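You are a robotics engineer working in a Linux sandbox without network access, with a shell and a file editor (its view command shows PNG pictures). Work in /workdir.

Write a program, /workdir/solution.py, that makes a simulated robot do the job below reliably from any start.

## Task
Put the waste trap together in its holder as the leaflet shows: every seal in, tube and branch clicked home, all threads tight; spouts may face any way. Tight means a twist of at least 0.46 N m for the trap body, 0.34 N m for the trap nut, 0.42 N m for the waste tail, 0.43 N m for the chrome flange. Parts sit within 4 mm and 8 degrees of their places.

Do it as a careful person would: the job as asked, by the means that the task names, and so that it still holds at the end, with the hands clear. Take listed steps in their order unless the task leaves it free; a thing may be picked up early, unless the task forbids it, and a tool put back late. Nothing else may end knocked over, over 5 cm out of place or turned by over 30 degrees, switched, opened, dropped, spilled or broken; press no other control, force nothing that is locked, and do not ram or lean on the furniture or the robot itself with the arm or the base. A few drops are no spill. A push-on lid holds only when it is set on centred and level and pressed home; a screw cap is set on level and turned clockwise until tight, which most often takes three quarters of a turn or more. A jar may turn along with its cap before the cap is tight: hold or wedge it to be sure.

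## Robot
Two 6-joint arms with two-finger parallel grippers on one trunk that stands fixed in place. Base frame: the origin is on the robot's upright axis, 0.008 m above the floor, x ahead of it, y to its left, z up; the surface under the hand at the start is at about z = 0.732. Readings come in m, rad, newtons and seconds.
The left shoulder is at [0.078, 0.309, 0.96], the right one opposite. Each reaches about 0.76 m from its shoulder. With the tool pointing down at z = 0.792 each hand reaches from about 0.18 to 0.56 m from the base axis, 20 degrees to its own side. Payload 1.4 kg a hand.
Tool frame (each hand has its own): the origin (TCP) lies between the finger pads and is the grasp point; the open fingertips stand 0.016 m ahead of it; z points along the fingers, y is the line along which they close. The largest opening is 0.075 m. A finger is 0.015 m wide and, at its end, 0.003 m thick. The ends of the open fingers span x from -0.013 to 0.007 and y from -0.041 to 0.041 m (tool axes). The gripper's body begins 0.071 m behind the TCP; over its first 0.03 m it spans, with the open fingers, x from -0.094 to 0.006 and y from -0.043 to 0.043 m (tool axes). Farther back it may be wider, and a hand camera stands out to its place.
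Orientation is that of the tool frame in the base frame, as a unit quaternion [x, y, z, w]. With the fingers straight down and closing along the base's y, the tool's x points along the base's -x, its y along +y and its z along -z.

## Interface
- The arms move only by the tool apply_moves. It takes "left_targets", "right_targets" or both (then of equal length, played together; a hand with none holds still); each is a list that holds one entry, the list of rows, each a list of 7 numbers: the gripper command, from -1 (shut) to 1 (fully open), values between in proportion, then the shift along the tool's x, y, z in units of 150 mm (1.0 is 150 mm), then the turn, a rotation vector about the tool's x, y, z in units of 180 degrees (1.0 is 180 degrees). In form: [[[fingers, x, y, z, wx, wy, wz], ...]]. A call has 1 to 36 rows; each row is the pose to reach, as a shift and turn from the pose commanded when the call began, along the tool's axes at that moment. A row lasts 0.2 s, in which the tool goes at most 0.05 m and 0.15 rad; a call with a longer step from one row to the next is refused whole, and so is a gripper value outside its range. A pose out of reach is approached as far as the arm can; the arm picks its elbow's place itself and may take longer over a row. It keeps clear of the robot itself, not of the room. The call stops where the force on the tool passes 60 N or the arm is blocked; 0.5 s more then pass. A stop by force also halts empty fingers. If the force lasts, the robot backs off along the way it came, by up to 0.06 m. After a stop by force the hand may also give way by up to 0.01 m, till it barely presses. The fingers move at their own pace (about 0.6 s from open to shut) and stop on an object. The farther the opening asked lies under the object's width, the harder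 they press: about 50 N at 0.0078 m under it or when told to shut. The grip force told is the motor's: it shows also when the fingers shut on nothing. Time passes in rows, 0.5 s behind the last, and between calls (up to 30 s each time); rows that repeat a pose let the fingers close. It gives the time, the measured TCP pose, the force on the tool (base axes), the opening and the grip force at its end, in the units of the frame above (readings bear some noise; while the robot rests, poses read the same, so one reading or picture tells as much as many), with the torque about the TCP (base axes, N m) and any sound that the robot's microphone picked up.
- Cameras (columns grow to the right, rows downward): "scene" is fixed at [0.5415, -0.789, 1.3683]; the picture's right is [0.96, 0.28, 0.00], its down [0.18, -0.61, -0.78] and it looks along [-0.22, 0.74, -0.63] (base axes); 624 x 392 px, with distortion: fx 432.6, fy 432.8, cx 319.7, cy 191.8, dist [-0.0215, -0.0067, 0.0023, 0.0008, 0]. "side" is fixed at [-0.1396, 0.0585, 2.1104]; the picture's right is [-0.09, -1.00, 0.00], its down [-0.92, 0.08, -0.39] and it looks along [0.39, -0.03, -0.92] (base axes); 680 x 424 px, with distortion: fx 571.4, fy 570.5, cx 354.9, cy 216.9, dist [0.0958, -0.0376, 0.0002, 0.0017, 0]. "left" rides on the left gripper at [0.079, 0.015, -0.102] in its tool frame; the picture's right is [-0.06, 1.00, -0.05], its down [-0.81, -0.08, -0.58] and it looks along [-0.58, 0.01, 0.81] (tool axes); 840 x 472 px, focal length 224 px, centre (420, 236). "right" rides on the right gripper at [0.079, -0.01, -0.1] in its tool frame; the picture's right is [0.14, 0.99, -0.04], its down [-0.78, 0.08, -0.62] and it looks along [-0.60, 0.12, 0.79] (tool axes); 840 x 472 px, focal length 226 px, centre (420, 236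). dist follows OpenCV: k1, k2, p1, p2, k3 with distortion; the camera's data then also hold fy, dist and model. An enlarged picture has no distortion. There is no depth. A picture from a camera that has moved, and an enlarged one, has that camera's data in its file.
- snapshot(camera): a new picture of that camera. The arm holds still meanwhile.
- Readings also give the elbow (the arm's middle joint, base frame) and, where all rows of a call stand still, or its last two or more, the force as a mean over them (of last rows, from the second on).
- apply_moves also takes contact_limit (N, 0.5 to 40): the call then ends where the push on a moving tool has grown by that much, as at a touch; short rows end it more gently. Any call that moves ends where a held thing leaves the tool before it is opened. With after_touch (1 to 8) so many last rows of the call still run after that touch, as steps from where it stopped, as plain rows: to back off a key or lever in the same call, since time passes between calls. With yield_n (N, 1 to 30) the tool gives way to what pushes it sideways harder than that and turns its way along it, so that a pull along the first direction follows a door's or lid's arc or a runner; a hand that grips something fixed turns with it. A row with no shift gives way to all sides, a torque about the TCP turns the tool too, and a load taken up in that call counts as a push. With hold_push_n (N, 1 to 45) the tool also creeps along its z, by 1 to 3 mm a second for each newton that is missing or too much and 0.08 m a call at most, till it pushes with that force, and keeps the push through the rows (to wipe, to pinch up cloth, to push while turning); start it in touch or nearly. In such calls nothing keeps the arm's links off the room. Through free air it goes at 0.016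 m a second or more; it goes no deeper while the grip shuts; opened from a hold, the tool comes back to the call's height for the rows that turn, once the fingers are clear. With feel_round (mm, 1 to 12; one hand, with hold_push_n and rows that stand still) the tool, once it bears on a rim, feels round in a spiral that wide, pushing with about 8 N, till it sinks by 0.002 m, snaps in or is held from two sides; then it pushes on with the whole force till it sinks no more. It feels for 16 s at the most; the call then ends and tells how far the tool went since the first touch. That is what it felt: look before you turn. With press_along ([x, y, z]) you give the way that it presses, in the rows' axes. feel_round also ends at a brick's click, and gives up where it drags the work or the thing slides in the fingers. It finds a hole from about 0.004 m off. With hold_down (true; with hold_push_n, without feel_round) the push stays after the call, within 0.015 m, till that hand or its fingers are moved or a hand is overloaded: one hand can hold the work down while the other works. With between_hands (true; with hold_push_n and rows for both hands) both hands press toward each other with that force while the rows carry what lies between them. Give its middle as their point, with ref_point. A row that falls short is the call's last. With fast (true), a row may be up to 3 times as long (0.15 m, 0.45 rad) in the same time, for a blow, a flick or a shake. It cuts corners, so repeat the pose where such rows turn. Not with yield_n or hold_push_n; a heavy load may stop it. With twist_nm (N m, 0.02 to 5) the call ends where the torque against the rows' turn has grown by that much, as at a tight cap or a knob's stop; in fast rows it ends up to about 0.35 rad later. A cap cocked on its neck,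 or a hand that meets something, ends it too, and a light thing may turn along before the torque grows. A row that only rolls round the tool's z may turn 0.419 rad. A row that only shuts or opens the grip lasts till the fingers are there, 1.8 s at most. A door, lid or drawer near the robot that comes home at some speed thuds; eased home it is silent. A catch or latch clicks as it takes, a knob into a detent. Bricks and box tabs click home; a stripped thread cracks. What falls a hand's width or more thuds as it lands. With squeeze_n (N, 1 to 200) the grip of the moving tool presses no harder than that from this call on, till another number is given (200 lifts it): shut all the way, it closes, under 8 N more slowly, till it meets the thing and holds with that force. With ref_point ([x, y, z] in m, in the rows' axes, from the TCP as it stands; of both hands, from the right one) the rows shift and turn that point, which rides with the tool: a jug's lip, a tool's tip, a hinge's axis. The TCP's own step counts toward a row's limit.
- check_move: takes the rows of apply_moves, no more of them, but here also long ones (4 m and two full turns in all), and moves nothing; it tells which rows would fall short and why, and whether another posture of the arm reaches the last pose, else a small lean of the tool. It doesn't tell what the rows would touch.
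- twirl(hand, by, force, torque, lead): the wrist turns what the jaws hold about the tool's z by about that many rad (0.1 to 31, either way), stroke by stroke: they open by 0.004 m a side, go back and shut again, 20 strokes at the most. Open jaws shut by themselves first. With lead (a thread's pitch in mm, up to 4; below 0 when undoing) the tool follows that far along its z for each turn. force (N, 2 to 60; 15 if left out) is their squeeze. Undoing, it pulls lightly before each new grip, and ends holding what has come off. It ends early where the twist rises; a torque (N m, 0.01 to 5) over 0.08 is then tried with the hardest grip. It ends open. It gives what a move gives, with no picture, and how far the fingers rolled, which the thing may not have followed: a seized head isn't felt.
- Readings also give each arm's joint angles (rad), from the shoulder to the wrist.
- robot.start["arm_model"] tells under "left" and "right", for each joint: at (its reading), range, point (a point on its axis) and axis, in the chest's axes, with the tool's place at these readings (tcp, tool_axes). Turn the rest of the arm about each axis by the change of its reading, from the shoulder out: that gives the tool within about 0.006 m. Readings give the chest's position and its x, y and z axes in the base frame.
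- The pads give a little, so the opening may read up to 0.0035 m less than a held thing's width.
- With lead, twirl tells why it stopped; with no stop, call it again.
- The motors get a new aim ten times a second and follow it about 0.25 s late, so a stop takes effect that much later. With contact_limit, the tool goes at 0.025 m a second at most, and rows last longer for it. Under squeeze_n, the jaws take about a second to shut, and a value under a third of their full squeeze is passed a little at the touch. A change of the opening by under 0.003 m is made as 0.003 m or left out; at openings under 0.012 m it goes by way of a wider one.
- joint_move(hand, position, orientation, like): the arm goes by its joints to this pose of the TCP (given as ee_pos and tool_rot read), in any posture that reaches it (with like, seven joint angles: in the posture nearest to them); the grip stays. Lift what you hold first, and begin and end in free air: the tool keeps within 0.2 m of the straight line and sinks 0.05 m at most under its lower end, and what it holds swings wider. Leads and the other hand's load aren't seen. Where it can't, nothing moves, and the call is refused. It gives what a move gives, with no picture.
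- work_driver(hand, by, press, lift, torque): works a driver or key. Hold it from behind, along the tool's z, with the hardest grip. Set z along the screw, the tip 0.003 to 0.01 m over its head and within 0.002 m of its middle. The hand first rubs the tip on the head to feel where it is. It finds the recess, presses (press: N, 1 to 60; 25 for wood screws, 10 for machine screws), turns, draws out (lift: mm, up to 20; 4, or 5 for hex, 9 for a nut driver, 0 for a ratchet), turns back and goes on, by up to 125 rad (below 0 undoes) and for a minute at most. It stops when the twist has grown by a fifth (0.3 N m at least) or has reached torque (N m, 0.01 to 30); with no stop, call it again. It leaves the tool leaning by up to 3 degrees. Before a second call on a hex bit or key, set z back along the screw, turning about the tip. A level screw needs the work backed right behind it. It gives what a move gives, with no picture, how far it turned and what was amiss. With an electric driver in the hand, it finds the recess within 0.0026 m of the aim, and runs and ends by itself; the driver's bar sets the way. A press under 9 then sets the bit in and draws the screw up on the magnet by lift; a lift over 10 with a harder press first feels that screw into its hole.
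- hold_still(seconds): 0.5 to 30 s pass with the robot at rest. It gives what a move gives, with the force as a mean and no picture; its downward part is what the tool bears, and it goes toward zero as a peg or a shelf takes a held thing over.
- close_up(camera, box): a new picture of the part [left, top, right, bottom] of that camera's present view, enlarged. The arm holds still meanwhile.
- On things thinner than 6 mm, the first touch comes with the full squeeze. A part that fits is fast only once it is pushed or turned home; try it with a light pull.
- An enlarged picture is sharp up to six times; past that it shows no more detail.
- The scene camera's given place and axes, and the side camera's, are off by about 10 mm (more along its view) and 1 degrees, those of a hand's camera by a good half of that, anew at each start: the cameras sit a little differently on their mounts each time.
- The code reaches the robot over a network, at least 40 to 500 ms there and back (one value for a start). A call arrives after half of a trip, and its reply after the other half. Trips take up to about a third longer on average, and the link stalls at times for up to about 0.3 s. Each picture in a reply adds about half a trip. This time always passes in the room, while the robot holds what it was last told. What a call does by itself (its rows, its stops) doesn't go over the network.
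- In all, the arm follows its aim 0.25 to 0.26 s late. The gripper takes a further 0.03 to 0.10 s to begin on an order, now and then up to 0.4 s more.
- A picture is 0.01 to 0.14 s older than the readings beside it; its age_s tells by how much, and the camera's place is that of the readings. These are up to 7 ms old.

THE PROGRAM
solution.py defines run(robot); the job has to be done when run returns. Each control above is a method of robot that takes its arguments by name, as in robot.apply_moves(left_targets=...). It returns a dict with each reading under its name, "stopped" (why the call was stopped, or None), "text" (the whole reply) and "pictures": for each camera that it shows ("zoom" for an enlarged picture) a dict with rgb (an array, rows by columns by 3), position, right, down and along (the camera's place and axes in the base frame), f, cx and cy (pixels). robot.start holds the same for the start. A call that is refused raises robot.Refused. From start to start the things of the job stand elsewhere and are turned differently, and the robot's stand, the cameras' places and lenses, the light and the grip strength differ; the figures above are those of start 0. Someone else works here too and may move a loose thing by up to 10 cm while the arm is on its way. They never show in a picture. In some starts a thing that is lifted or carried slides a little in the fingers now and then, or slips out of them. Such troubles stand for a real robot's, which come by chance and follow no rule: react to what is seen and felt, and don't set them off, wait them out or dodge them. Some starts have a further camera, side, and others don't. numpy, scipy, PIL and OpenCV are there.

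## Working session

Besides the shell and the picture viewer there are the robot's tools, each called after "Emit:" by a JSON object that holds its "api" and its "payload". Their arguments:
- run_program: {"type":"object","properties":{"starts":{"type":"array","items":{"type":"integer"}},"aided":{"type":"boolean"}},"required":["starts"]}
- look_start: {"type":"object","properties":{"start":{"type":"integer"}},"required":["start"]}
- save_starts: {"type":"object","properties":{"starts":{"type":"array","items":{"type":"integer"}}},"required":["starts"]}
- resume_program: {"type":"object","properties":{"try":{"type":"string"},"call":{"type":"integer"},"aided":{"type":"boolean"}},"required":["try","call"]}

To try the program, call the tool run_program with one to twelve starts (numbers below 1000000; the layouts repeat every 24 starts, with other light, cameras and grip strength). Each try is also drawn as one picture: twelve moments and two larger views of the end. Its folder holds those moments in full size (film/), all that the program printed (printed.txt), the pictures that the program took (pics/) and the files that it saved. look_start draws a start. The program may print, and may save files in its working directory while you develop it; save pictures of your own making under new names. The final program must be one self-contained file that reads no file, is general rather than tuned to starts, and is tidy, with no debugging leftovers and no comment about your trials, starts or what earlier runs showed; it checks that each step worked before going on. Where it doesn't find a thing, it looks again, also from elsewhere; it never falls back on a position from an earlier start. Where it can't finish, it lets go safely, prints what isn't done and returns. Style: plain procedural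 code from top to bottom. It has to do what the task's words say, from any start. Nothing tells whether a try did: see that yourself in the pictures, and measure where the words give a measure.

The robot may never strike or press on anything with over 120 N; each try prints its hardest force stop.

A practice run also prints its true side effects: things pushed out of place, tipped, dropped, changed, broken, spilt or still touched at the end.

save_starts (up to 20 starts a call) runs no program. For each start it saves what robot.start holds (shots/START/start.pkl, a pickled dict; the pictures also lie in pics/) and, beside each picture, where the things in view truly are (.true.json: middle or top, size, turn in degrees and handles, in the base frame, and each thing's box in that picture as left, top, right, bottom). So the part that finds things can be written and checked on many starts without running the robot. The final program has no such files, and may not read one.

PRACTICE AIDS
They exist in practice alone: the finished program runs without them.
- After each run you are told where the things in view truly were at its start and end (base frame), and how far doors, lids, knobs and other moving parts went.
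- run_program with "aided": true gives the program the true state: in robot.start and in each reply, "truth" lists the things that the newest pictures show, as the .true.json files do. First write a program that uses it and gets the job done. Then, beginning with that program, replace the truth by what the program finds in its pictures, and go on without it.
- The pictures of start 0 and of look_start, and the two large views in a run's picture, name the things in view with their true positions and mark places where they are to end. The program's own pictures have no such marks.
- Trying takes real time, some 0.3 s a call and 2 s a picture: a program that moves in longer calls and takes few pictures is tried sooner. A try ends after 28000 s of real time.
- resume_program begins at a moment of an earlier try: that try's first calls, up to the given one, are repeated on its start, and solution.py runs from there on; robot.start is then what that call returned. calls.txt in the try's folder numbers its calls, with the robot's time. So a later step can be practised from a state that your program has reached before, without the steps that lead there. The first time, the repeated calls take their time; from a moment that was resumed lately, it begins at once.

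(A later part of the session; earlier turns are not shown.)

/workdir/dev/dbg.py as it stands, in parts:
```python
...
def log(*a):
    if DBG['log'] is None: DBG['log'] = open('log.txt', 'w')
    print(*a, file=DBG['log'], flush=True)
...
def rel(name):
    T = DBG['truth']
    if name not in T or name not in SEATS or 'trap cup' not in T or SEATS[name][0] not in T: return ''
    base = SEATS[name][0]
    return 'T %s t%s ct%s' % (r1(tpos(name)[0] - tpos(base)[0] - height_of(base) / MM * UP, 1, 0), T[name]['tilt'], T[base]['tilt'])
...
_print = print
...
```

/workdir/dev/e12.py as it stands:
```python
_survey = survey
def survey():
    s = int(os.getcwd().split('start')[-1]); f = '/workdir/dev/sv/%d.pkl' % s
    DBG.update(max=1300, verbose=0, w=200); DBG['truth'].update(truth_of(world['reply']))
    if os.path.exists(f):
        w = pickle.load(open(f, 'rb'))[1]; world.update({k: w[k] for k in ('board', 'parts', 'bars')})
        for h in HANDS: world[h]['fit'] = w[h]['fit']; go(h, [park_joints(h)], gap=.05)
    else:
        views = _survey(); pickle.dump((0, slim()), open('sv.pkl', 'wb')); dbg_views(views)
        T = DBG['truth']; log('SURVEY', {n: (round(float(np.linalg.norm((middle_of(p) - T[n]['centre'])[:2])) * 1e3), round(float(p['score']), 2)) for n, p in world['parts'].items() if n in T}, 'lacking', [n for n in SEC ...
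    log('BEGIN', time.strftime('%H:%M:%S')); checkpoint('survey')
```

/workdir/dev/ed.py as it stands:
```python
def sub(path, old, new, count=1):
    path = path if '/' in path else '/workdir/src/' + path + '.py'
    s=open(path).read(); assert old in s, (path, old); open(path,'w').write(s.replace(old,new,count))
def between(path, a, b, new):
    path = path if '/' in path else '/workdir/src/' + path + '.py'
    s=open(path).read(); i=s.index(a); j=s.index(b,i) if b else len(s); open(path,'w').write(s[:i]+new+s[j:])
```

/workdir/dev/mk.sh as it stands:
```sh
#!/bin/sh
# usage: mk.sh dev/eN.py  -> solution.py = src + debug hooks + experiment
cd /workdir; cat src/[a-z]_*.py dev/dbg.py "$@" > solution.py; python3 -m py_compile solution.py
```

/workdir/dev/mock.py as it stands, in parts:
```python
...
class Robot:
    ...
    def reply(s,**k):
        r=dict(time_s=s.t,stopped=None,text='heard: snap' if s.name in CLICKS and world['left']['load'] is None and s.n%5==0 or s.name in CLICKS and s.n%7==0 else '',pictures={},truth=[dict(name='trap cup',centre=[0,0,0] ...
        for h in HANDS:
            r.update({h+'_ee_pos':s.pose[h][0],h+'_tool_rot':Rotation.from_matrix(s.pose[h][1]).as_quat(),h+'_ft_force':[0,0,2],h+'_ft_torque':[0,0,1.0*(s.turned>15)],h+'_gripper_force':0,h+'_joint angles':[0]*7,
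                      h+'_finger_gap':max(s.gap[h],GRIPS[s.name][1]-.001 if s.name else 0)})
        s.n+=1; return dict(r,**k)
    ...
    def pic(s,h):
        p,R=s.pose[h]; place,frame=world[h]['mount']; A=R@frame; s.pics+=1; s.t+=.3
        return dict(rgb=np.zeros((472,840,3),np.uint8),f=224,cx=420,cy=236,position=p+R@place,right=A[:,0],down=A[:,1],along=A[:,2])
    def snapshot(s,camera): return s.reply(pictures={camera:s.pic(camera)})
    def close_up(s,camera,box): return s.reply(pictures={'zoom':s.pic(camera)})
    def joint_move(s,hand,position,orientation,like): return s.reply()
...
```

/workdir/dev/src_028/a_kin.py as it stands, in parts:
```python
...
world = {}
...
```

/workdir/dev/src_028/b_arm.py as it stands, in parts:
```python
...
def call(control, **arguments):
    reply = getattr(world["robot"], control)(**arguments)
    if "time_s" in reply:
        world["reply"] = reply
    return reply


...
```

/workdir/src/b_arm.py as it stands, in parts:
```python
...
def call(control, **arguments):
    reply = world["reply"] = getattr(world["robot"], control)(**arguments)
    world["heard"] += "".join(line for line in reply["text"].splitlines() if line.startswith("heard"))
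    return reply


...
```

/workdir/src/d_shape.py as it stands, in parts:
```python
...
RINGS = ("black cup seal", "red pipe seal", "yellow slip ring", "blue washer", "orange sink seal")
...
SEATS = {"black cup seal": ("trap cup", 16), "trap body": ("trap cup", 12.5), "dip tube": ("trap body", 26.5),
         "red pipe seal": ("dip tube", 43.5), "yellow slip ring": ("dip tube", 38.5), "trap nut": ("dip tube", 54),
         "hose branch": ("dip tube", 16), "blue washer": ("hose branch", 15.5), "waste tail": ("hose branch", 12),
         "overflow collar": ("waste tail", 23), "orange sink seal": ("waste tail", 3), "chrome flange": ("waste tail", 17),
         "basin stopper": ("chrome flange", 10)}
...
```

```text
truly, at the start (base frame, m): black cup seal middle [0.422, 0.082, 0.753], turned 104.0 degrees; red pipe seal middle [0.512, 0.192, 0.753], turned -93.0 degrees; yellow slip ring middle [0.445, -0.272, 0.753], turned 103.0 degrees; blue washer middle [0.546, -0.355, 0.753], turned 79.0 degrees; overflow collar middle [0.653, -0.339, 0.753], turned -20.0 degrees; orange sink seal middle [0.413, 0.183, 0.754], turned -92.0 degrees; basin stopper middle [0.551, 0.235, 0.756], turned 169.0 degrees; trap body middle [0.398, -0.023, 0.775], turned 122.0 degrees; dip tube middle [0.667, 0.091, 0.759], turned 180.0 degrees; trap nut middle [0.469, -0.168, 0.755], turned -145.0 degrees; hose branch middle [0.544, 0.071, 0.771], turned -95.0 degrees; waste tail middle [0.481, 0.307, 0.764], turned 2.0 degrees; chrome flange middle [0.483, -0.334, 0.757], turned 123.0 degrees; numbered head middle [0.596, 0.554, 0.841], turned -86.0 degrees; tamper guard middle [0.596, 0.554, 0.84], turned -86.0 degrees; green work board middle [0.518, -0.034, 0.745], turned -86.0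 degrees
truly, at the end (base frame, m): black cup seal middle [0.422, 0.082, 0.753], turned 104.0 degrees; red pipe seal middle [0.512, 0.192, 0.753], turned -93.0 degrees; yellow slip ring middle [0.445, -0.272, 0.753], turned 103.0 degrees; blue washer middle [0.546, -0.355, 0.753], turned 79.0 degrees; overflow collar middle [0.653, -0.339, 0.753], turned -20.0 degrees; orange sink seal middle [0.413, 0.183, 0.754], turned -92.0 degrees; basin stopper middle [0.551, 0.235, 0.756], turned 169.0 degrees; trap body middle [0.398, -0.023, 0.775], turned 122.0 degrees; dip tube middle [0.667, 0.091, 0.759], turned 180.0 degrees; trap nut middle [0.469, -0.168, 0.755], turned -145.0 degrees; hose branch middle [0.544, 0.071, 0.771], turned -95.0 degrees; waste tail middle [0.481, 0.307, 0.764], turned 2.0 degrees; chrome flange middle [0.483, -0.334, 0.757], turned 123.0 degrees; scrap tray middle [0.586, 0.453, 0.743], turned -105.0 degrees; numbered head middle [0.596, 0.554, 0.841], turned -86.0 degrees; tamper guard middle [0.596, 0.554, 0.84], turned -86.0 degrees
Traceback (most recent call last):
  File "solution.py", line 1907, in run
    survey()
    ~~~~~~^^
  File "solution.py", line 2012, in survey
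    views = _survey(); pickle.dump((0, slim()), open('sv.pkl', 'wb')); dbg_views(views)
  File "solution.py", line 1255, in survey
    views.append(look(hand))
                 ~~~~^^^^^^
  File "solution.py", line 340, in look
    return locate_camera(dict(hand=hand, rgb=picture["rgb"], f=picture["f"], gap=float(reading(hand, "finger_gap")),
                                                                                       ~~~~~~~^^^^^^^^^^^^^^^^^^^^
  File "solution.py", line 117, in reading
    return np.array(world["reply"][f"{hand}_{name}"], float)
                    ~~~~~~~~~~~~~~^^^^^^^^^^^^^^^^^^
KeyError: 'left_finger_gap'

start 14: the program crashed; ended at 7 s after 4 calls; force stops 0; side effects: none; picture: runs/030_start14/film.png
truly, at the start (base frame, m): black cup seal middle [0.408, 0.018, 0.771], turned -113.0 degrees; red pipe seal middle [0.324, -0.327, 0.771], turned -104.0 degrees; yellow slip ring middle [0.531, 0.092, 0.771], turned -90.0 degrees; blue washer middle [0.389, -0.436, 0.771], turned -85.0 degrees; overflow collar middle [0.477, -0.434, 0.771], turned -153.0 degrees; orange sink seal middle [0.436, 0.117, 0.772], turned -123.0 degrees; basin stopper middle [0.664, 0.132, 0.774], turned -99.0 degrees; trap body middle [0.458, -0.24, 0.793], turned -9.0 degrees; dip tube middle [0.486, -0.011, 0.777], turned 132.0 degrees; trap nut middle [0.301, -0.172, 0.773], turned -83.0 degrees; hose branch middle [0.584, -0.006, 0.789], turned -69.0 degrees; waste tail middle [0.445, 0.205, 0.782], turned -13.0 degrees; chrome flange middle [0.269, -0.388, 0.775], turned 154.0 degrees; green work board middle [0.466, -0.125, 0.763], turned -104.0 degrees; trap cup middle [0.507, -0.136, 0.787], turned -104.0 degrees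; numbered head middle [0.722, 0.41, 0.859], turned -104.0 degrees
truly, at the end (base frame, m): black cup seal middle [0.408, 0.018, 0.771], turned -113.0 degrees; red pipe seal middle [0.324, -0.327, 0.771], turned -104.0 degrees; yellow slip ring middle [0.531, 0.092, 0.771], turned -90.0 degrees; blue washer middle [0.389, -0.436, 0.771], turned -85.0 degrees; overflow collar middle [0.477, -0.434, 0.771], turned -153.0 degrees; orange sink seal middle [0.436, 0.117, 0.772], turned -123.0 degrees; basin stopper middle [0.664, 0.132, 0.774], turned -99.0 degrees; trap body middle [0.458, -0.24, 0.793], turned -9.0 degrees; dip tube middle [0.486, -0.011, 0.777], turned 132.0 degrees; trap nut middle [0.301, -0.172, 0.773], turned -83.0 degrees; hose branch middle [0.584, -0.006, 0.789], turned -69.0 degrees; waste tail middle [0.445, 0.205, 0.782], turned -13.0 degrees; chrome flange middle [0.269, -0.388, 0.775], turned 154.0 degrees; numbered head middle [0.722, 0.41, 0.859], turned -104.0 degrees; tamper guard middle [0.722, 0.41, 0.858], turned -104.0 degrees; scrap tray middle [0.726, 0.308, 0.761], turned -96.0 degrees
Traceback (most recent call last):
  File "solution.py", line 1907, in run
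    survey()
    ~~~~~~^^
  File "solution.py", line 2012, in survey
    views = _survey(); pickle.dump((0, slim()), open('sv.pkl', 'wb')); dbg_views(views)
  File "solution.py", line 1255, in survey
    views.append(look(hand))
                 ~~~~^^^^^^
  File "solution.py", line 340, in look
    return locate_camera(dict(hand=hand, rgb=picture["rgb"], f=picture["f"], gap=float(reading(hand, "finger_gap")),
                                                                                       ~~~~~~~^^^^^^^^^^^^^^^^^^^^
  File "solution.py", line 117, in reading
    return np.array(world["reply"][f"{hand}_{name}"], float)
                    ~~~~~~~~~~~~~~^^^^^^^^^^^^^^^^^^
KeyError: 'left_finger_gap'

start 15: the program crashed; ended at 8 s after 4 calls; force stops 0; side effects: none; picture: runs/030_start15/film.png
truly, at the start (base frame, m): black cup seal middle [0.383, 0.158, 0.753], turned 64.0 degrees; red pipe seal middle [0.357, -0.193, 0.753], turned -77.0 degrees; yellow slip ring middle [0.483, 0.253, 0.753], turned -115.0 degrees; blue washer middle [0.448, -0.291, 0.753], turned -100.0 degrees; overflow collar middle [0.564, -0.247, 0.753], turned 73.0 degrees; orange sink seal middle [0.394, 0.259, 0.754], turned -101.0 degrees; basin stopper middle [0.613, 0.323, 0.757], turned -100.0 degrees; trap body middle [0.46, -0.151, 0.775], turned 29.0 degrees; dip tube middle [0.634, 0.256, 0.759], turned 135.0 degrees; trap nut middle [0.409, -0.08, 0.755], turned 114.0 degrees; hose branch middle [0.36, 0.386, 0.771], turned 147.0 degrees; waste tail middle [0.54, 0.338, 0.764], turned -21.0 degrees; chrome flange middle [0.323, -0.019, 0.757], turned -91.0 degrees; green work board middle [0.462, 0.029, 0.745], turned -94.0 degrees; trap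 cup middle [0.504, 0.026, 0.769], turned -94.0 degrees; numbered head middle [0.617, 0.602, 0.841], turned -94.0 degrees
truly, at the end (base frame, m): black cup seal middle [0.383, 0.158, 0.753], turned 64.0 degrees; red pipe seal middle [0.357, -0.193, 0.753], turned -77.0 degrees; yellow slip ring middle [0.483, 0.253, 0.753], turned -115.0 degrees; blue washer middle [0.448, -0.291, 0.753], turned -100.0 degrees; overflow collar middle [0.564, -0.247, 0.753], turned 73.0 degrees; orange sink seal middle [0.394, 0.259, 0.754], turned -101.0 degrees; basin stopper middle [0.613, 0.323, 0.757], turned -100.0 degrees; trap body middle [0.46, -0.151, 0.775], turned 29.0 degrees; dip tube middle [0.634, 0.256, 0.759], turned 135.0 degrees; trap nut middle [0.409, -0.08, 0.755], turned 114.0 degrees; hose branch middle [0.36, 0.386, 0.771], turned 147.0 degrees; waste tail middle [0.54, 0.338, 0.764], turned -21.0 degrees; chrome flange middle [0.323, -0.019, 0.757], turned -91.0 degrees; green work board middle [0.462, 0.029, 0.745], turned -94.0 degrees; trap cup middle [0.504, 0.026, 0.769], turned -94.0 degrees; scrap tray middle [0.608, 0.511, 0.743], turned -100.0 degrees
Traceback (most recent call last):
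  File "solution.py", line 1907, in run
    survey()
    ~~~~~~^^
  File "solution.py", line 2012, in survey
    views = _survey(); pickle.dump((0, slim()), open('sv.pkl', 'wb')); dbg_views(views)
  File "solution.py", line 1255, in survey
    views.append(look(hand))
                 ~~~~^^^^^^
  File "solution.py", line 340, in look
    return locate_camera(dict(hand=hand, rgb=picture["rgb"], f=picture["f"], gap=float(reading(hand, "finger_gap")),
                                                                                       ~~~~~~~^^^^^^^^^^^^^^^^^^^^
  File "solution.py", line 117, in reading
    return np.array(world["reply"][f"{hand}_{name}"], float)
                    ~~~~~~~~~~~~~~^^^^^^^^^^^^^^^^^^
KeyError: 'left_finger_gap'

start 16: the program crashed; ended at 8 s after 4 calls; force stops 0; side effects: none; picture: runs/030_start16/film.png
truly, at the start (base frame, m): black cup seal middle [0.325, 0.179, 0.76], turned 108.0 degrees; red pipe seal middle [0.42, 0.284, 0.761], turned -112.0 degrees; yellow slip ring middle [0.333, -0.175, 0.76], turned -72.0 degrees; blue washer middle [0.327, 0.282, 0.76], turned 95.0 degrees; overflow collar middle [0.548, -0.031, 0.76], turned -170.0 degrees; orange sink seal middle [0.427, -0.262, 0.761], turned 68.0 degrees; basin stopper middle [0.335, 0.116, 0.764], turned -57.0 degrees; trap body middle [0.439, -0.121, 0.783], turned -24.0 degrees; dip tube middle [0.354, 0.023, 0.766], turned -167.0 degrees; trap nut middle [0.316, -0.042, 0.762], turned 92.0 degrees; hose branch middle [0.398, 0.408, 0.778], turned -47.0 degrees; waste tail middle [0.326, 0.409, 0.771], turned 94.0 degrees; chrome flange middle [0.263, -0.273, 0.764], turned -171.0 degrees; trap cup middle [0.458, 0.058, 0.776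], turned -89.0 degrees; green work board middle [0.416, 0.057, 0.753], turned -89.0 degrees; leaflet middle [0.71, 0.053, 0.872], turned -88.0 degrees
truly, at the end (base frame, m): black cup seal middle [0.325, 0.179, 0.76], turned 108.0 degrees; red pipe seal middle [0.42, 0.284, 0.761], turned -112.0 degrees; yellow slip ring middle [0.333, -0.175, 0.76], turned -72.0 degrees; blue washer middle [0.327, 0.282, 0.76], turned 95.0 degrees; overflow collar middle [0.548, -0.031, 0.76], turned -170.0 degrees; orange sink seal middle [0.427, -0.262, 0.761], turned 68.0 degrees; basin stopper middle [0.335, 0.116, 0.764], turned -57.0 degrees; trap body middle [0.439, -0.121, 0.783], turned -24.0 degrees; dip tube middle [0.354, 0.023, 0.766], turned -167.0 degrees; trap nut middle [0.316, -0.042, 0.762], turned 92.0 degrees; hose branch middle [0.398, 0.408, 0.778], turned -47.0 degrees; waste tail middle [0.326, 0.409, 0.771], turned 94.0 degrees; chrome flange middle [0.263, -0.273, 0.764], turned -171.0 degrees; trap cup middle [0.458, 0.058, 0.776], turned -89.0 degrees; green work board middle [0.416, 0.057, 0.753], turned -89.0 degrees; numbered head middle [0.526, 0.641, 0.848], turned -89.0 degrees
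Traceback (most recent call last):
  File "solution.py", line 1907, in run
    survey()
    ~~~~~~^^
  File "solution.py", line 2012, in survey
    views = _survey(); pickle.dump((0, slim()), open('sv.pkl', 'wb')); dbg_views(views)
  File "solution.py", line 1255, in survey
    views.append(look(hand))
                 ~~~~^^^^^^
  File "solution.py", line 340, in look
    return locate_camera(dict(hand=hand, rgb=picture["rgb"], f=picture["f"], gap=float(reading(hand, "finger_gap")),
                                                                                       ~~~~~~~^^^^^^^^^^^^^^^^^^^^
  File "solution.py", line 117, in reading
    return np.array(world["reply"][f"{hand}_{name}"], float)
                    ~~~~~~~~~~~~~~^^^^^^^^^^^^^^^^^^
KeyError: 'left_finger_gap'

start 17: the program crashed; ended at 9 s after 4 calls; force stops 0; side effects: none; picture: runs/030_start17/film.png
truly, at the start (base frame, m): black cup seal middle [0.427, 0.115, 0.757], turned -83.0 degrees; red pipe seal middle [0.547, 0.188, 0.757], turned 79.0 degrees; yellow slip ring middle [0.341, -0.227, 0.757], turned -82.0 degrees; blue washer middle [0.41, -0.339, 0.757], turned 76.0 degrees; overflow collar middle [0.484, -0.344, 0.757], turned 33.0 degrees; orange sink seal middle [0.452, 0.213, 0.758], turned -104.0 degrees; basin stopper middle [0.648, 0.076, 0.761], turned -136.0 degrees; trap body middle [0.448, -0.239, 0.779], turned -77.0 degrees; dip tube middle [0.517, 0.104, 0.763], turned 108.0 degrees; trap nut middle [0.364, -0.136, 0.759], turned 15.0 degrees; hose branch middle [0.386, -0.018, 0.775], turned 112.0 degrees; waste tail middle [0.671, 0.287, 0.768], turned -89.0 degrees; chrome flange middle [0.257, -0.336, 0.761], turned 41.0 degrees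; trap cup middle [0.523, -0.038, 0.773], turned -104.0 degrees; green work board middle [0.481, -0.027, 0.749], turned -104.0 degrees
truly, at the end (base frame, m): black cup seal middle [0.427, 0.115, 0.757], turned -83.0 degrees; red pipe seal middle [0.547, 0.188, 0.757], turned 79.0 degrees; yellow slip ring middle [0.341, -0.227, 0.757], turned -82.0 degrees; blue washer middle [0.41, -0.339, 0.757], turned 76.0 degrees; overflow collar middle [0.484, -0.344, 0.757], turned 33.0 degrees; orange sink seal middle [0.452, 0.213, 0.758], turned -104.0 degrees; basin stopper middle [0.648, 0.076, 0.761], turned -136.0 degrees; trap body middle [0.448, -0.239, 0.779], turned -77.0 degrees; dip tube middle [0.517, 0.104, 0.763], turned 108.0 degrees; trap nut middle [0.364, -0.136, 0.759], turned 15.0 degrees; hose branch middle [0.386, -0.018, 0.775], turned 112.0 degrees; waste tail middle [0.671, 0.287, 0.768], turned -89.0 degrees; chrome flange middle [0.257, -0.336, 0.761], turned 41.0 degrees; green work board middle [0.481, -0.027, 0.749], turned -104.0 degrees
Traceback (most recent call last):
  File "solution.py", line 1907, in run
    survey()
    ~~~~~~^^
  File "solution.py", line 2012, in survey
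    views = _survey(); pickle.dump((0, slim()), open('sv.pkl', 'wb')); dbg_views(views)
  File "solution.py", line 1255, in survey
    views.append(look(hand))
                 ~~~~^^^^^^
  File "solution.py", line 340, in look
    return locate_camera(dict(hand=hand, rgb=picture["rgb"], f=picture["f"], gap=float(reading(hand, "finger_gap")),
                                                                                       ~~~~~~~^^^^^^^^^^^^^^^^^^^^
  File "solution.py", line 117, in reading
    return np.array(world["reply"][f"{hand}_{name}"], float)
                    ~~~~~~~~~~~~~~^^^^^^^^^^^^^^^^^^
KeyError: 'left_finger_gap'

start 20: the program crashed; ended at 7 s after 4 calls; force stops 0; side effects: none; picture: runs/030_start20/film.png
truly, at the start (base frame, m): black cup seal middle [0.374, 0.252, 0.764], turned -78.0 degrees; red pipe seal middle [0.447, 0.367, 0.764], turned 130.0 degrees; yellow slip ring middle [0.446, -0.097, 0.764], turned -80.0 degrees; blue washer middle [0.561, -0.164, 0.764], turned -67.0 degrees; overflow collar middle [0.731, -0.073, 0.758], turned -149.0 degrees; orange sink seal middle [0.354, 0.35, 0.765], turned -78.0 degrees; basin stopper middle [0.27, 0.48, 0.767], turned -142.0 degrees; trap body middle [0.462, 0.026, 0.786], turned -44.0 degrees; dip tube middle [0.55, 0.083, 0.77], turned 103.0 degrees; trap nut middle [0.389, 0.014, 0.766], turned 10.0 degrees; hose branch middle [0.526, 0.493, 0.782], turned -145.0 degrees; waste tail middle [0.399, -0.156, 0.775], turned -48.0 degrees; chrome flange middle [0.471, 0.271, 0.768], turned 33.0 degrees; green work board middle [0.485, 0.148, 0.756], turned -78.0 degrees; trap cup middle [0.526, 0.156, 0.78], turned -78.0 degrees
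truly, at the end (base frame, m): black cup seal middle [0.374, 0.252, 0.764], turned -78.0 degrees; red pipe seal middle [0.447, 0.367, 0.764], turned 130.0 degrees; yellow slip ring middle [0.446, -0.097, 0.764], turned -80.0 degrees; blue washer middle [0.561, -0.164, 0.764], turned -67.0 degrees; overflow collar middle [0.731, -0.073, 0.758], turned -149.0 degrees; orange sink seal middle [0.354, 0.35, 0.765], turned -78.0 degrees; basin stopper middle [0.27, 0.48, 0.767], turned -142.0 degrees; trap body middle [0.462, 0.026, 0.786], turned -44.0 degrees; dip tube middle [0.55, 0.083, 0.77], turned 103.0 degrees; trap nut middle [0.389, 0.014, 0.766], turned 10.0 degrees; hose branch middle [0.526, 0.493, 0.782], turned -145.0 degrees; waste tail middle [0.399, -0.156, 0.775], turned -48.0 degrees; chrome flange middle [0.471, 0.271, 0.768], turned 33.0 degrees; green work board middle [0.485, 0.148, 0.756], turned -78.0 degrees; trap cup middle [0.526, 0.156, 0.78], turned -78.0 degrees; scrap tray middle [0.557, 0.641, 0.754], turned -105.0 degrees
Traceback (most recent call last):
  File "solution.py", line 1907, in run
    survey()
    ~~~~~~^^
  File "solution.py", line 2012, in survey
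    views = _survey(); pickle.dump((0, slim()), open('sv.pkl', 'wb')); dbg_views(views)
  File "solution.py", line 1255, in survey
    views.append(look(hand))
                 ~~~~^^^^^^
  File "solution.py", line 340, in look
    return locate_camera(dict(hand=hand, rgb=picture["rgb"], f=picture["f"], gap=float(reading(hand, "finger_gap")),
                                                                                       ~~~~~~~^^^^^^^^^^^^^^^^^^^^
  File "solution.py", line 117, in reading
    return np.array(world["reply"][f"{hand}_{name}"], float)
                    ~~~~~~~~~~~~~~^^^^^^^^^^^^^^^^^^
KeyError: 'left_finger_gap'
```

```bash
cd /workdir && python3 - <<'E'
exec(open('/workdir/dev/ed.py').read())
sub('b_arm','''    reply = world["reply"] = getattr(world["robot"], control)(**arguments)
    world["heard"] += "".join(line for line in reply["text"].splitlines() if line.startswith("heard"))
''','''    reply = getattr(world["robot"], control)(**arguments)
    if "time_s" in reply:
        world["reply"] = reply
        world["heard"] += "".join(line for line in reply["text"].splitlines() if line.startswith("heard"))
''')
m='/workdir/dev/mock.py'
sub(m,"return s.reply(pictures={camera:s.pic(camera)})","return dict(pictures={camera:s.pic(camera)})")
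sub(m,"return s.reply(pictures={'zoom':s.pic(camera)})","return dict(pictures={'zoom':s.pic(camera)})")
E
cat >> dev/dbg.py <<'E'
if 'run' in globals():
    _run = run
    def run(robot):
        import traceback
        try: _run(robot)
        except Exception: log('CRASH', traceback.format_exc()); _print('CRASH')
        log('FINAL', {n.split()[0 if n in RINGS else -1]: rel(n) for n in SEATS if n in world['fitted']})
E
rm -rf runs/030_*
timeout 500 python3 dev/mock.py 1 | cut -c1-60; sh dev/mk.sh dev/e12.py
```

```text
1 total 722 306 82 ['black 21s 12c 7p cpu0', 'trap 104s 34c 
```

Emit:
{"api": "run_program", "payload": {"starts": [0,1,2,3,5,12,13,14,15,16], "aided": true}}

```text
start 0: the program ran to its end; ended at 342 s after 308 calls; force stops 0; side effects: st cup tipped; picture: runs/031_start0/film.png
truly, at the start (base frame, m): black cup seal middle [0.354, 0.116, 0.753], turned -95.0 degrees; red pipe seal middle [0.469, 0.196, 0.753], turned -106.0 degrees; yellow slip ring middle [0.292, -0.231, 0.753], turned -83.0 degrees; blue washer middle [0.368, -0.338, 0.753], turned 91.0 degrees; overflow collar middle [0.471, -0.38, 0.753], turned -71.0 degrees; orange sink seal middle [0.379, 0.215, 0.754], turned -108.0 degrees; basin stopper middle [0.462, 0.126, 0.757], turned 157.0 degrees; trap body middle [0.453, -0.124, 0.775], turned -47.0 degrees; dip tube middle [0.563, 0.231, 0.759], turned -1.0 degrees; trap nut middle [0.309, -0.168, 0.755], turned -14.0 degrees; hose branch middle [0.526, 0.086, 0.771], turned -9.0 degrees; waste tail middle [0.463, 0.345, 0.764], turned -130.0 degrees; chrome flange middle [0.352, -0.079, 0.757], turned 10.0 degrees; trap cup middle [0.459, -0.029, 0.769], turned -101.0 degrees; green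 work board middle [0.417, -0.021, 0.745], turned -101.0 degrees; numbered head middle [0.643, 0.528, 0.841], turned -101.0 degrees
truly, at the end (base frame, m): black cup seal middle [0.456, -0.035, 0.8], turned -158.0 degrees; red pipe seal middle [0.469, 0.196, 0.753], turned -106.0 degrees; yellow slip ring middle [0.292, -0.231, 0.753], turned -83.0 degrees; blue washer middle [0.368, -0.338, 0.753], turned 91.0 degrees; overflow collar middle [0.471, -0.38, 0.753], turned -71.0 degrees; orange sink seal middle [0.379, 0.215, 0.754], turned -108.0 degrees; basin stopper middle [0.462, 0.126, 0.757], turned 157.0 degrees; trap body middle [0.453, -0.124, 0.775], turned -47.0 degrees; dip tube middle [0.563, 0.231, 0.759], turned 50.0 degrees; trap nut middle [0.309, -0.168, 0.755], turned -14.0 degrees; hose branch middle [0.526, 0.086, 0.771], turned -9.0 degrees; waste tail middle [0.463, 0.345, 0.764], turned -130.0 degrees; chrome flange middle [0.352, -0.079, 0.757], turned 10.0 degrees

start 1: the program ran to its end; ended at 580 s after 441 calls; force stops 0; side effects: none; picture: runs/031_start1/film.png
truly, at the start (base frame, m): black cup seal middle [0.468, 0.067, 0.757], turned -88.0 degrees; red pipe seal middle [0.575, 0.152, 0.757], turned -90.0 degrees; yellow slip ring middle [0.414, -0.285, 0.757], turned 69.0 degrees; blue washer middle [0.5, -0.389, 0.757], turned 98.0 degrees; overflow collar middle [0.577, -0.43, 0.757], turned -177.0 degrees; orange sink seal middle [0.478, 0.164, 0.758], turned -114.0 degrees; basin stopper middle [0.664, 0.26, 0.761], turned -2.0 degrees; trap body middle [0.398, 0.0, 0.779], turned 30.0 degrees; dip tube middle [0.725, 0.091, 0.763], turned -132.0 degrees; trap nut middle [0.577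, -0.224, 0.759], turned -39.0 degrees; hose branch middle [0.406, -0.149, 0.775], turned -70.0 degrees; waste tail middle [0.546, 0.283, 0.768], turned -39.0 degrees; chrome flange middle [0.342, -0.351, 0.761], turned -30.0 degrees; green work board middle [0.535, -0.071, 0.749], turned -98.0 degrees; trap cup middle [0.577, -0.078, 0.773], turned -98.0 degrees
truly, at the end (base frame, m): black cup seal middle [0.577, -0.078, 0.785], turned -166.0 degrees; red pipe seal middle [0.577, -0.078, 0.856], turned -108.0 degrees; yellow slip ring middle [0.576, -0.077, 0.861], turned 41.0 degrees; blue washer middle [0.5, -0.389, 0.757], turned 98.0 degrees; overflow collar middle [0.577, -0.43, 0.757], turned -177.0 degrees; orange sink seal middle [0.478, 0.164, 0.758], turned -114.0 degrees; basin stopper middle [0.664, 0.26, 0.761], turned -2.0 degrees; trap body middle [0.566, -0.077, 0.819], turned 176.0 degrees; dip tube middle [0.577, -0.078, 0.86], turned 43.0 degrees; trap nut middle [0.577, -0.224, 0.759], turned -39.0 degrees; hose branch middle [0.406, -0.149, 0.775], turned -70.0 degrees; waste tail middle [0.546, 0.283, 0.768], turned -39.0 degrees; chrome flange middle [0.342, -0.351, 0.761], turned -30.0 degrees

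start 2: the program ran to its end; ended at 368 s after 250 calls; force stops 0; side effects: none; picture: runs/031_start2/film.png
truly, at the start (base frame, m): black cup seal middle [0.288, 0.15, 0.752], turned -68.0 degrees; red pipe seal middle [0.369, -0.192, 0.754], turned -83.0 degrees; yellow slip ring middle [0.361, 0.271, 0.752], turned 104.0 degrees; blue washer middle [0.485, -0.26, 0.752], turned 115.0 degrees; overflow collar middle [0.554, 0.019, 0.752], turned 3.0 degrees; orange sink seal middle [0.271, 0.249, 0.753], turned -65.0 degrees; basin stopper middle [0.346, 0.323, 0.756], turned 172.0 degrees; trap body middle [0.444, -0.068, 0.775], turned 38.0 degrees; dip tube middle [0.421, 0.227, 0.758], turned -69.0 degrees; trap nut middle [0.486, -0.149, 0.754], turned 29.0 degrees; hose branch middle [0.483, 0.36, 0.77], turned -131.0 degrees; waste tail middle [0.36, 0.169, 0.763], turned -79.0 degrees; chrome flange middle [0.284, 0.056, 0.756], turned 3.0 degrees; trap cup middle [0.447, 0.058, 0.768], turned -77.0 degrees; green work board middle [0.405, 0.049, 0.745], turned -77.0 degrees; leaflet middle [0.696, 0.074, 0.864], turned -78.0 degrees
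truly, at the end (base frame, m): black cup seal middle [0.447, 0.058, 0.78], turned -47.0 degrees; red pipe seal middle [0.369, -0.193, 0.754], turned -83.0 degrees; yellow slip ring middle [0.361, 0.271, 0.752], turned 104.0 degrees; blue washer middle [0.485, -0.26, 0.752], turned 115.0 degrees; overflow collar middle [0.554, 0.019, 0.752], turned 3.0 degrees; orange sink seal middle [0.271, 0.248, 0.753], turned -65.0 degrees; basin stopper middle [0.346, 0.323, 0.756], turned 172.0 degrees; trap body middle [0.437, 0.052, 0.815], turned -150.0 degrees; dip tube middle [0.447, 0.058, 0.855], turned -104.0 degrees; trap nut middle [0.486, -0.149, 0.754], turned 29.0 degrees; hose branch middle [0.483, 0.359, 0.77], turned -131.0 degrees; waste tail middle [0.36, 0.169, 0.763], turned -79.0 degrees; chrome flange middle [0.284, 0.056, 0.756], turned 3.0 degrees; numbered head middle [0.393, 0.642, 0.841], turned -77.0 degrees; tamper guard middle [0.393, 0.642, 0.839], turned -77.0 degrees; scrap tray middle [0.464, 0.528, 0.742], turned -88.0 degrees

start 3: the program ran to its end; ended at 440 s after 287 calls; force stops 0; side effects: none; picture: runs/031_start3/film.png
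truly, at the start (base frame, m): black cup seal middle [0.462, 0.212, 0.77], turned -91.0 degrees; red pipe seal middle [0.413, -0.141, 0.77], turned 76.0 degrees; yellow slip ring middle [0.574, 0.294, 0.77], turned 53.0 degrees; blue washer middle [0.48, 0.309, 0.77], turned -126.0 degrees; overflow collar middle [0.611, -0.23, 0.77], turned -174.0 degrees; orange sink seal middle [0.493, -0.242, 0.771], turned -115.0 degrees; basin stopper middle [0.507, 0.4, 0.774], turned 60.0 degrees; trap body middle [0.502, -0.088, 0.792], turned -98.0 degrees; dip tube middle [0.673, 0.227, 0.776], turned -116.0 degrees; trap nut middle [0.354, -0.252, 0.772], turned 63.0 degrees; hose branch middle [0.648, 0.365, 0.788], turned 107.0 degrees; waste tail middle [0.638, 0.161, 0.781], turned 11.0 degrees; chrome flange middle [0.449, 0.038, 0.774], turned -177.0 degrees; green work board middle [0.533, 0.075, 0.762], turned -99.0 degrees; trap cup middle [0.575, 0.068, 0.786], turned -99.0 degrees
truly, at the end (base frame, m): black cup seal middle [0.575, 0.068, 0.798], turned -49.0 degrees; red pipe seal middle [0.413, -0.141, 0.77], turned 76.0 degrees; yellow slip ring middle [0.574, 0.294, 0.77], turned 53.0 degrees; blue washer middle [0.48, 0.309, 0.77], turned -126.0 degrees; overflow collar middle [0.611, -0.23, 0.77], turned -174.0 degrees; orange sink seal middle [0.493, -0.242, 0.771], turned -115.0 degrees; basin stopper middle [0.507, 0.4, 0.774], turned 60.0 degrees; trap body middle [0.576, 0.079, 0.832], turned 86.0 degrees; dip tube middle [0.574, 0.069, 0.873], turned -156.0 degrees; trap nut middle [0.354, -0.252, 0.772], turned 63.0 degrees; hose branch middle [0.648, 0.365, 0.788], turned 107.0 degrees; waste tail middle [0.638, 0.16, 0.781], turned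 11.0 degrees; chrome flange middle [0.449, 0.038, 0.774], turned -177.0 degrees

start 5: the program ran to its end; ended at 503 s after 328 calls; force stops 0; side effects: none; picture: runs/031_start5/film.png
truly, at the start (base frame, m): black cup seal middle [0.415, 0.199, 0.752], turned -81.0 degrees; red pipe seal middle [0.462, -0.151, 0.753], turned 96.0 degrees; yellow slip ring middle [0.499, 0.311, 0.752], turned 96.0 degrees; blue washer middle [0.573, -0.23, 0.752], turned 94.0 degrees; overflow collar middle [0.678, -0.193, 0.752], turned 26.0 degrees; orange sink seal middle [0.402, 0.298, 0.753], turned 104.0 degrees; basin stopper middle [0.586, 0.442, 0.756], turned -57.0 degrees; trap body middle [0.572, -0.059, 0.775], turned 152.0 degrees; dip tube middle [0.587, 0.313, 0.758], turned -162.0 degrees; trap nut middle [0.43, 0.067, 0.754], turned 21.0 degrees; hose branch middle [0.493, 0.432, 0.77], turned -127.0 degrees; waste tail middle [0.647, 0.245, 0.763], turned -48.0 degrees; chrome flange middle [0.435, -0.22, 0.756], turned 139.0 degrees; green work board middle [0.521, 0.086, 0.745], turned -83.0 degrees; trap cup middle [0.563, 0.091, 0.768], turned -83.0 degrees
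truly, at the end (base frame, m): black cup seal middle [0.563, 0.091, 0.78], turned -40.0 degrees; red pipe seal middle [0.462, -0.152, 0.753], turned 96.0 degrees; yellow slip ring middle [0.5, 0.311, 0.752], turned 96.0 degrees; blue washer middle [0.573, -0.23, 0.752], turned 94.0 degrees; overflow collar middle [0.678, -0.193, 0.752], turned 26.0 degrees; orange sink seal middle [0.402, 0.298, 0.753], turned 104.0 degrees; basin stopper middle [0.586, 0.441, 0.756], turned -57.0 degrees; trap body middle [0.573, 0.086, 0.815], turned -24.0 degrees; dip tube middle [0.563, 0.091, 0.855], turned 88.0 degrees; trap nut middle [0.43, 0.067, 0.754], turned 21.0 degrees; hose branch middle [0.493, 0.431, 0.77], turned -127.0 degrees; waste tail middle [0.648, 0.245, 0.763], turned -48.0 degrees; chrome flange middle [0.435, -0.22, 0.756], turned 139.0 degrees; numbered head middle [0.564, 0.678, 0.841], turned -83.0 degrees; tamper guard middle [0.564, 0.678, 0.839], turned -83.0 degrees

start 12: the program ran to its end; ended at 428 s after 221 calls; force stops 0; side effects: none; picture: runs/031_start12/film.png
truly, at the start (base frame, m): black cup seal middle [0.364, 0.243, 0.764], turned 78.0 degrees; red pipe seal middle [0.441, -0.104, 0.765], turned -56.0 degrees; yellow slip ring middle [0.44, 0.365, 0.764], turned 92.0 degrees; blue washer middle [0.553, -0.172, 0.764], turned 115.0 degrees; overflow collar middle [0.665, -0.139, 0.764], turned -71.0 degrees; orange sink seal middle [0.345, 0.343, 0.765], turned -78.0 degrees; basin stopper middle [0.571, 0.345, 0.767], turned 160.0 degrees; trap body middle [0.371, 0.113, 0.786], turned -32.0 degrees; dip tube middle [0.452, 0.515, 0.77], turned -134.0 degrees; trap nut middle [0.454, 0.016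, 0.766], turned -29.0 degrees; hose branch middle [0.29, 0.388, 0.782], turned -153.0 degrees; waste tail middle [0.255, 0.481, 0.775], turned -117.0 degrees; chrome flange middle [0.419, -0.204, 0.768], turned 46.0 degrees; numbered head middle [0.469, 0.735, 0.852], turned -78.0 degrees; tamper guard middle [0.469, 0.735, 0.851], turned -78.0 degrees; scrap tray middle [0.465, 0.629, 0.754], turned -93.0 degrees
truly, at the end (base frame, m): black cup seal middle [0.52, 0.151, 0.792], turned 111.0 degrees; red pipe seal middle [0.442, -0.103, 0.764], turned -57.0 degrees; yellow slip ring middle [0.44, 0.365, 0.764], turned 92.0 degrees; blue washer middle [0.553, -0.172, 0.764], turned 115.0 degrees; overflow collar middle [0.665, -0.139, 0.764], turned -71.0 degrees; orange sink seal middle [0.345, 0.343, 0.765], turned -78.0 degrees; basin stopper middle [0.571, 0.345, 0.767], turned 160.0 degrees; trap body middle [0.509, 0.155, 0.826], turned 157.0 degrees; dip tube middle [0.449, 0.512, 0.769], turned -137.0 degrees; trap nut middle [0.454, 0.016, 0.766], turned -29.0 degrees; hose branch middle [0.29, 0.388, 0.782], turned -153.0 degrees; waste tail middle [0.255, 0.481, 0.775], turned -117.0 degrees; chrome flange middle [0.419, -0.204, 0.768], turned 46.0 degrees; numbered head middle [0.469, 0.735, 0.852], turned -78.0 degrees; tamper guard middle [0.469, 0.735, 0.851], turned -78.0 degrees; scrap tray middle [0.465, 0.629, 0.754], turned -93.0 degrees

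start 13: the program ran to its end; ended at 537 s after 267 calls; force stops 0; side effects: none; picture: runs/031_start13/film.png
truly, at the start (base frame, m): black cup seal middle [0.422, 0.082, 0.753], turned 104.0 degrees; red pipe seal middle [0.512, 0.192, 0.753], turned -93.0 degrees; yellow slip ring middle [0.445, -0.272, 0.753], turned 103.0 degrees; blue washer middle [0.546, -0.355, 0.753], turned 79.0 degrees; overflow collar middle [0.653, -0.339, 0.753], turned -20.0 degrees; orange sink seal middle [0.413, 0.183, 0.754], turned -92.0 degrees; basin stopper middle [0.551, 0.235, 0.756], turned 169.0 degrees; trap body middle [0.398, -0.023, 0.775], turned 122.0 degrees; dip tube middle [0.667, 0.091, 0.759], turned 180.0 degrees; trap nut middle [0.469, -0.168, 0.755], turned -145.0 degrees; hose branch middle [0.544, 0.071, 0.771], turned -95.0 degrees; waste tail middle [0.481, 0.307, 0.764], turned 2.0 degrees; chrome flange middle [0.483, -0.334, 0.757], turned 123.0 degrees; numbered head middle [0.596, 0.554, 0.841], turned -86.0 degrees; tamper guard middle [0.596, 0.554, 0.84], turned -86.0 degrees; green work board middle [0.518, -0.034, 0.745], turned -86.0 degrees
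truly, at the end (base frame, m): black cup seal middle [0.56, -0.031, 0.781], turned 56.0 degrees; red pipe seal middle [0.512, 0.192, 0.753], turned -93.0 degrees; yellow slip ring middle [0.445, -0.272, 0.753], turned 103.0 degrees; blue washer middle [0.546, -0.355, 0.753], turned 79.0 degrees; overflow collar middle [0.653, -0.339, 0.753], turned -20.0 degrees; orange sink seal middle [0.413, 0.183, 0.754], turned -92.0 degrees; basin stopper middle [0.551, 0.235, 0.756], turned 169.0 degrees; trap body middle [0.562, -0.043, 0.815], turned -83.0 degrees; dip tube middle [0.658, 0.091, 0.758], turned 180.0 degrees; trap nut middle [0.469, -0.168, 0.755], turned -145.0 degrees; hose branch middle [0.544, 0.071, 0.771], turned -95.0 degrees; waste tail middle [0.481, 0.307, 0.764], turned 2.0 degrees; chrome flange middle [0.483, -0.334, 0.757], turned 123.0 degrees; numbered head middle [0.596, 0.554, 0.841], turned -86.0 degrees; tamper guard middle [0.596, 0.554, 0.84], turned -86.0 degrees; corroded capsule middle [0.547, 0.592, 0.748], turned -50.0 degrees

start 14: the program ran to its end; ended at 621 s after 374 calls; force stops 0; side effects: none; picture: runs/031_start14/film.png
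truly, at the start (base frame, m): black cup seal middle [0.408, 0.018, 0.771], turned -113.0 degrees; red pipe seal middle [0.324, -0.327, 0.771], turned -104.0 degrees; yellow slip ring middle [0.531, 0.092, 0.771], turned -90.0 degrees; blue washer middle [0.389, -0.436, 0.771], turned -85.0 degrees; overflow collar middle [0.477, -0.434, 0.771], turned -153.0 degrees; orange sink seal middle [0.436, 0.117, 0.772], turned -123.0 degrees; basin stopper middle [0.664, 0.132, 0.774], turned -99.0 degrees; trap body middle [0.458, -0.24, 0.793], turned -9.0 degrees; dip tube middle [0.486, -0.011, 0.777], turned 132.0 degrees; trap nut middle [0.301, -0.172, 0.773], turned -83.0 degrees; hose branch middle [0.584, -0.006, 0.789], turned -69.0 degrees; waste tail middle [0.445, 0.205, 0.782], turned -13.0 degrees; chrome flange middle [0.269, -0.388, 0.775], turned 154.0 degrees; green work board middle [0.466, -0.125, 0.763], turned -104.0 degrees; trap cup middle [0.507, -0.136, 0.787], turned -104.0 degrees; numbered head middle [0.722, 0.41, 0.859], turned -104.0 degrees
truly, at the end (base frame, m): black cup seal middle [0.506, -0.136, 0.799], turned -157.0 degrees; red pipe seal middle [0.303, -0.222, 0.763], turned -95.0 degrees; yellow slip ring middle [0.506, -0.136, 0.868], turned -112.0 degrees; blue washer middle [0.389, -0.436, 0.771], turned -85.0 degrees; overflow collar middle [0.477, -0.434, 0.771], turned -153.0 degrees; orange sink seal middle [0.436, 0.117, 0.772], turned -123.0 degrees; basin stopper middle [0.664, 0.132, 0.774], turned -99.0 degrees; trap body middle [0.495, -0.134, 0.833], turned 170.0 degrees; dip tube middle [0.506, -0.136, 0.874], turned -132.0 degrees; trap nut middle [0.301, -0.172, 0.773], turned -83.0 degrees; hose branch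 middle [0.584, -0.006, 0.789], turned -69.0 degrees; waste tail middle [0.445, 0.205, 0.782], turned -13.0 degrees; chrome flange middle [0.269, -0.388, 0.775], turned 154.0 degrees

start 15: the program ran to its end; ended at 995 s after 573 calls; force stops 0; side effects: st cup tipped; picture: runs/031_start15/film.png
truly, at the start (base frame, m): black cup seal middle [0.383, 0.158, 0.753], turned 64.0 degrees; red pipe seal middle [0.357, -0.193, 0.753], turned -77.0 degrees; yellow slip ring middle [0.483, 0.253, 0.753], turned -115.0 degrees; blue washer middle [0.448, -0.291, 0.753], turned -100.0 degrees; overflow collar middle [0.564, -0.247, 0.753], turned 73.0 degrees; orange sink seal middle [0.394, 0.259, 0.754], turned -101.0 degrees; basin stopper middle [0.613, 0.323, 0.757], turned -100.0 degrees; trap body middle [0.46, -0.151, 0.775], turned 29.0 degrees; dip tube middle [0.634, 0.256, 0.759], turned 135.0 degrees; trap nut middle [0.409, -0.08, 0.755], turned 114.0 degrees; hose branch middle [0.36, 0.386, 0.771], turned 147.0 degrees; waste tail middle [0.54, 0.338, 0.764], turned -21.0 degrees; chrome flange middle [0.323, -0.019, 0.757], turned -91.0 degrees; green work board middle [0.462, 0.029, 0.745], turned -94.0 degrees; trap cup middle [0.504, 0.026, 0.769], turned -94.0 degrees; numbered head middle [0.617, 0.602, 0.841], turned -94.0 degrees
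truly, at the end (base frame, m): black cup seal middle [0.512, 0.026, 0.8], turned 103.0 degrees; red pipe seal middle [0.357, -0.193, 0.753], turned -77.0 degrees; yellow slip ring middle [0.484, 0.253, 0.753], turned -117.0 degrees; blue washer middle [0.448, -0.291, 0.753], turned -100.0 degrees; overflow collar middle [0.565, -0.246, 0.753], turned 73.0 degrees; orange sink seal middle [0.394, 0.26, 0.754], turned -100.0 degrees; basin stopper middle [0.614, 0.324, 0.757], turned -100.0 degrees; trap body middle [0.492, 0.215, 0.772], turned 7.0 degrees; dip tube middle [0.632, 0.26, 0.759], turned 132.0 degrees; trap nut middle [0.41, -0.08, 0.755], turned 114.0 degrees; hose branch middle [0.361, 0.387, 0.771], turned 147.0 degrees; waste tail middle [0.541, 0.338, 0.764], turned -21.0 degrees; chrome flange middle [0.323, -0.019, 0.757], turned -91.0 degrees; numbered head middle [0.617, 0.602, 0.841], turned -94.0 degrees; tamper guard middle [0.617, 0.602, 0.84], turned -94.0 degrees

start 16: the program ran to its end; ended at 587 s after 317 calls; force stops 0; side effects: none; picture: runs/031_start16/film.png
truly, at the start (base frame, m): black cup seal middle [0.325, 0.179, 0.76], turned 108.0 degrees; red pipe seal middle [0.42, 0.284, 0.761], turned -112.0 degrees; yellow slip ring middle [0.333, -0.175, 0.76], turned -72.0 degrees; blue washer middle [0.327, 0.282, 0.76], turned 95.0 degrees; overflow collar middle [0.548, -0.031, 0.76], turned -170.0 degrees; orange sink seal middle [0.427, -0.262, 0.761], turned 68.0 degrees; basin stopper middle [0.335, 0.116, 0.764], turned -57.0 degrees; trap body middle [0.439, -0.121, 0.783], turned -24.0 degrees; dip tube middle [0.354, 0.023, 0.766], turned -167.0 degrees; trap nut middle [0.316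, -0.042, 0.762], turned 92.0 degrees; hose branch middle [0.398, 0.408, 0.778], turned -47.0 degrees; waste tail middle [0.326, 0.409, 0.771], turned 94.0 degrees; chrome flange middle [0.263, -0.273, 0.764], turned -171.0 degrees; trap cup middle [0.458, 0.058, 0.776], turned -89.0 degrees; green work board middle [0.416, 0.057, 0.753], turned -89.0 degrees; leaflet middle [0.71, 0.053, 0.872], turned -88.0 degrees
truly, at the end (base frame, m): black cup seal middle [0.459, 0.058, 0.788], turned 149.0 degrees; red pipe seal middle [0.453, 0.06, 0.893], turned 112.0 degrees; yellow slip ring middle [0.333, -0.175, 0.76], turned -72.0 degrees; blue washer middle [0.327, 0.282, 0.76], turned 95.0 degrees; overflow collar middle [0.548, -0.031, 0.76], turned -170.0 degrees; orange sink seal middle [0.427, -0.262, 0.761], turned 68.0 degrees; basin stopper middle [0.335, 0.116, 0.764], turned -57.0 degrees; trap body middle [0.448, 0.062, 0.823], turned 161.0 degrees; dip tube middle [0.459, 0.058, 0.863], turned 91.0 degrees; trap nut middle [0.317, -0.042, 0.762], turned 92.0 degrees; hose branch middle [0.398, 0.408, 0.778], turned -47.0 degrees; waste tail middle [0.326, 0.409, 0.771], turned 94.0 degrees; chrome flange middle [0.263, -0.273, 0.764], turned -171.0 degrees; numbered head middle [0.526, 0.641, 0.848], turned -89.0 degrees; tamper guard middle [0.526, 0.641, 0.847], turned -89.0 degrees
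```

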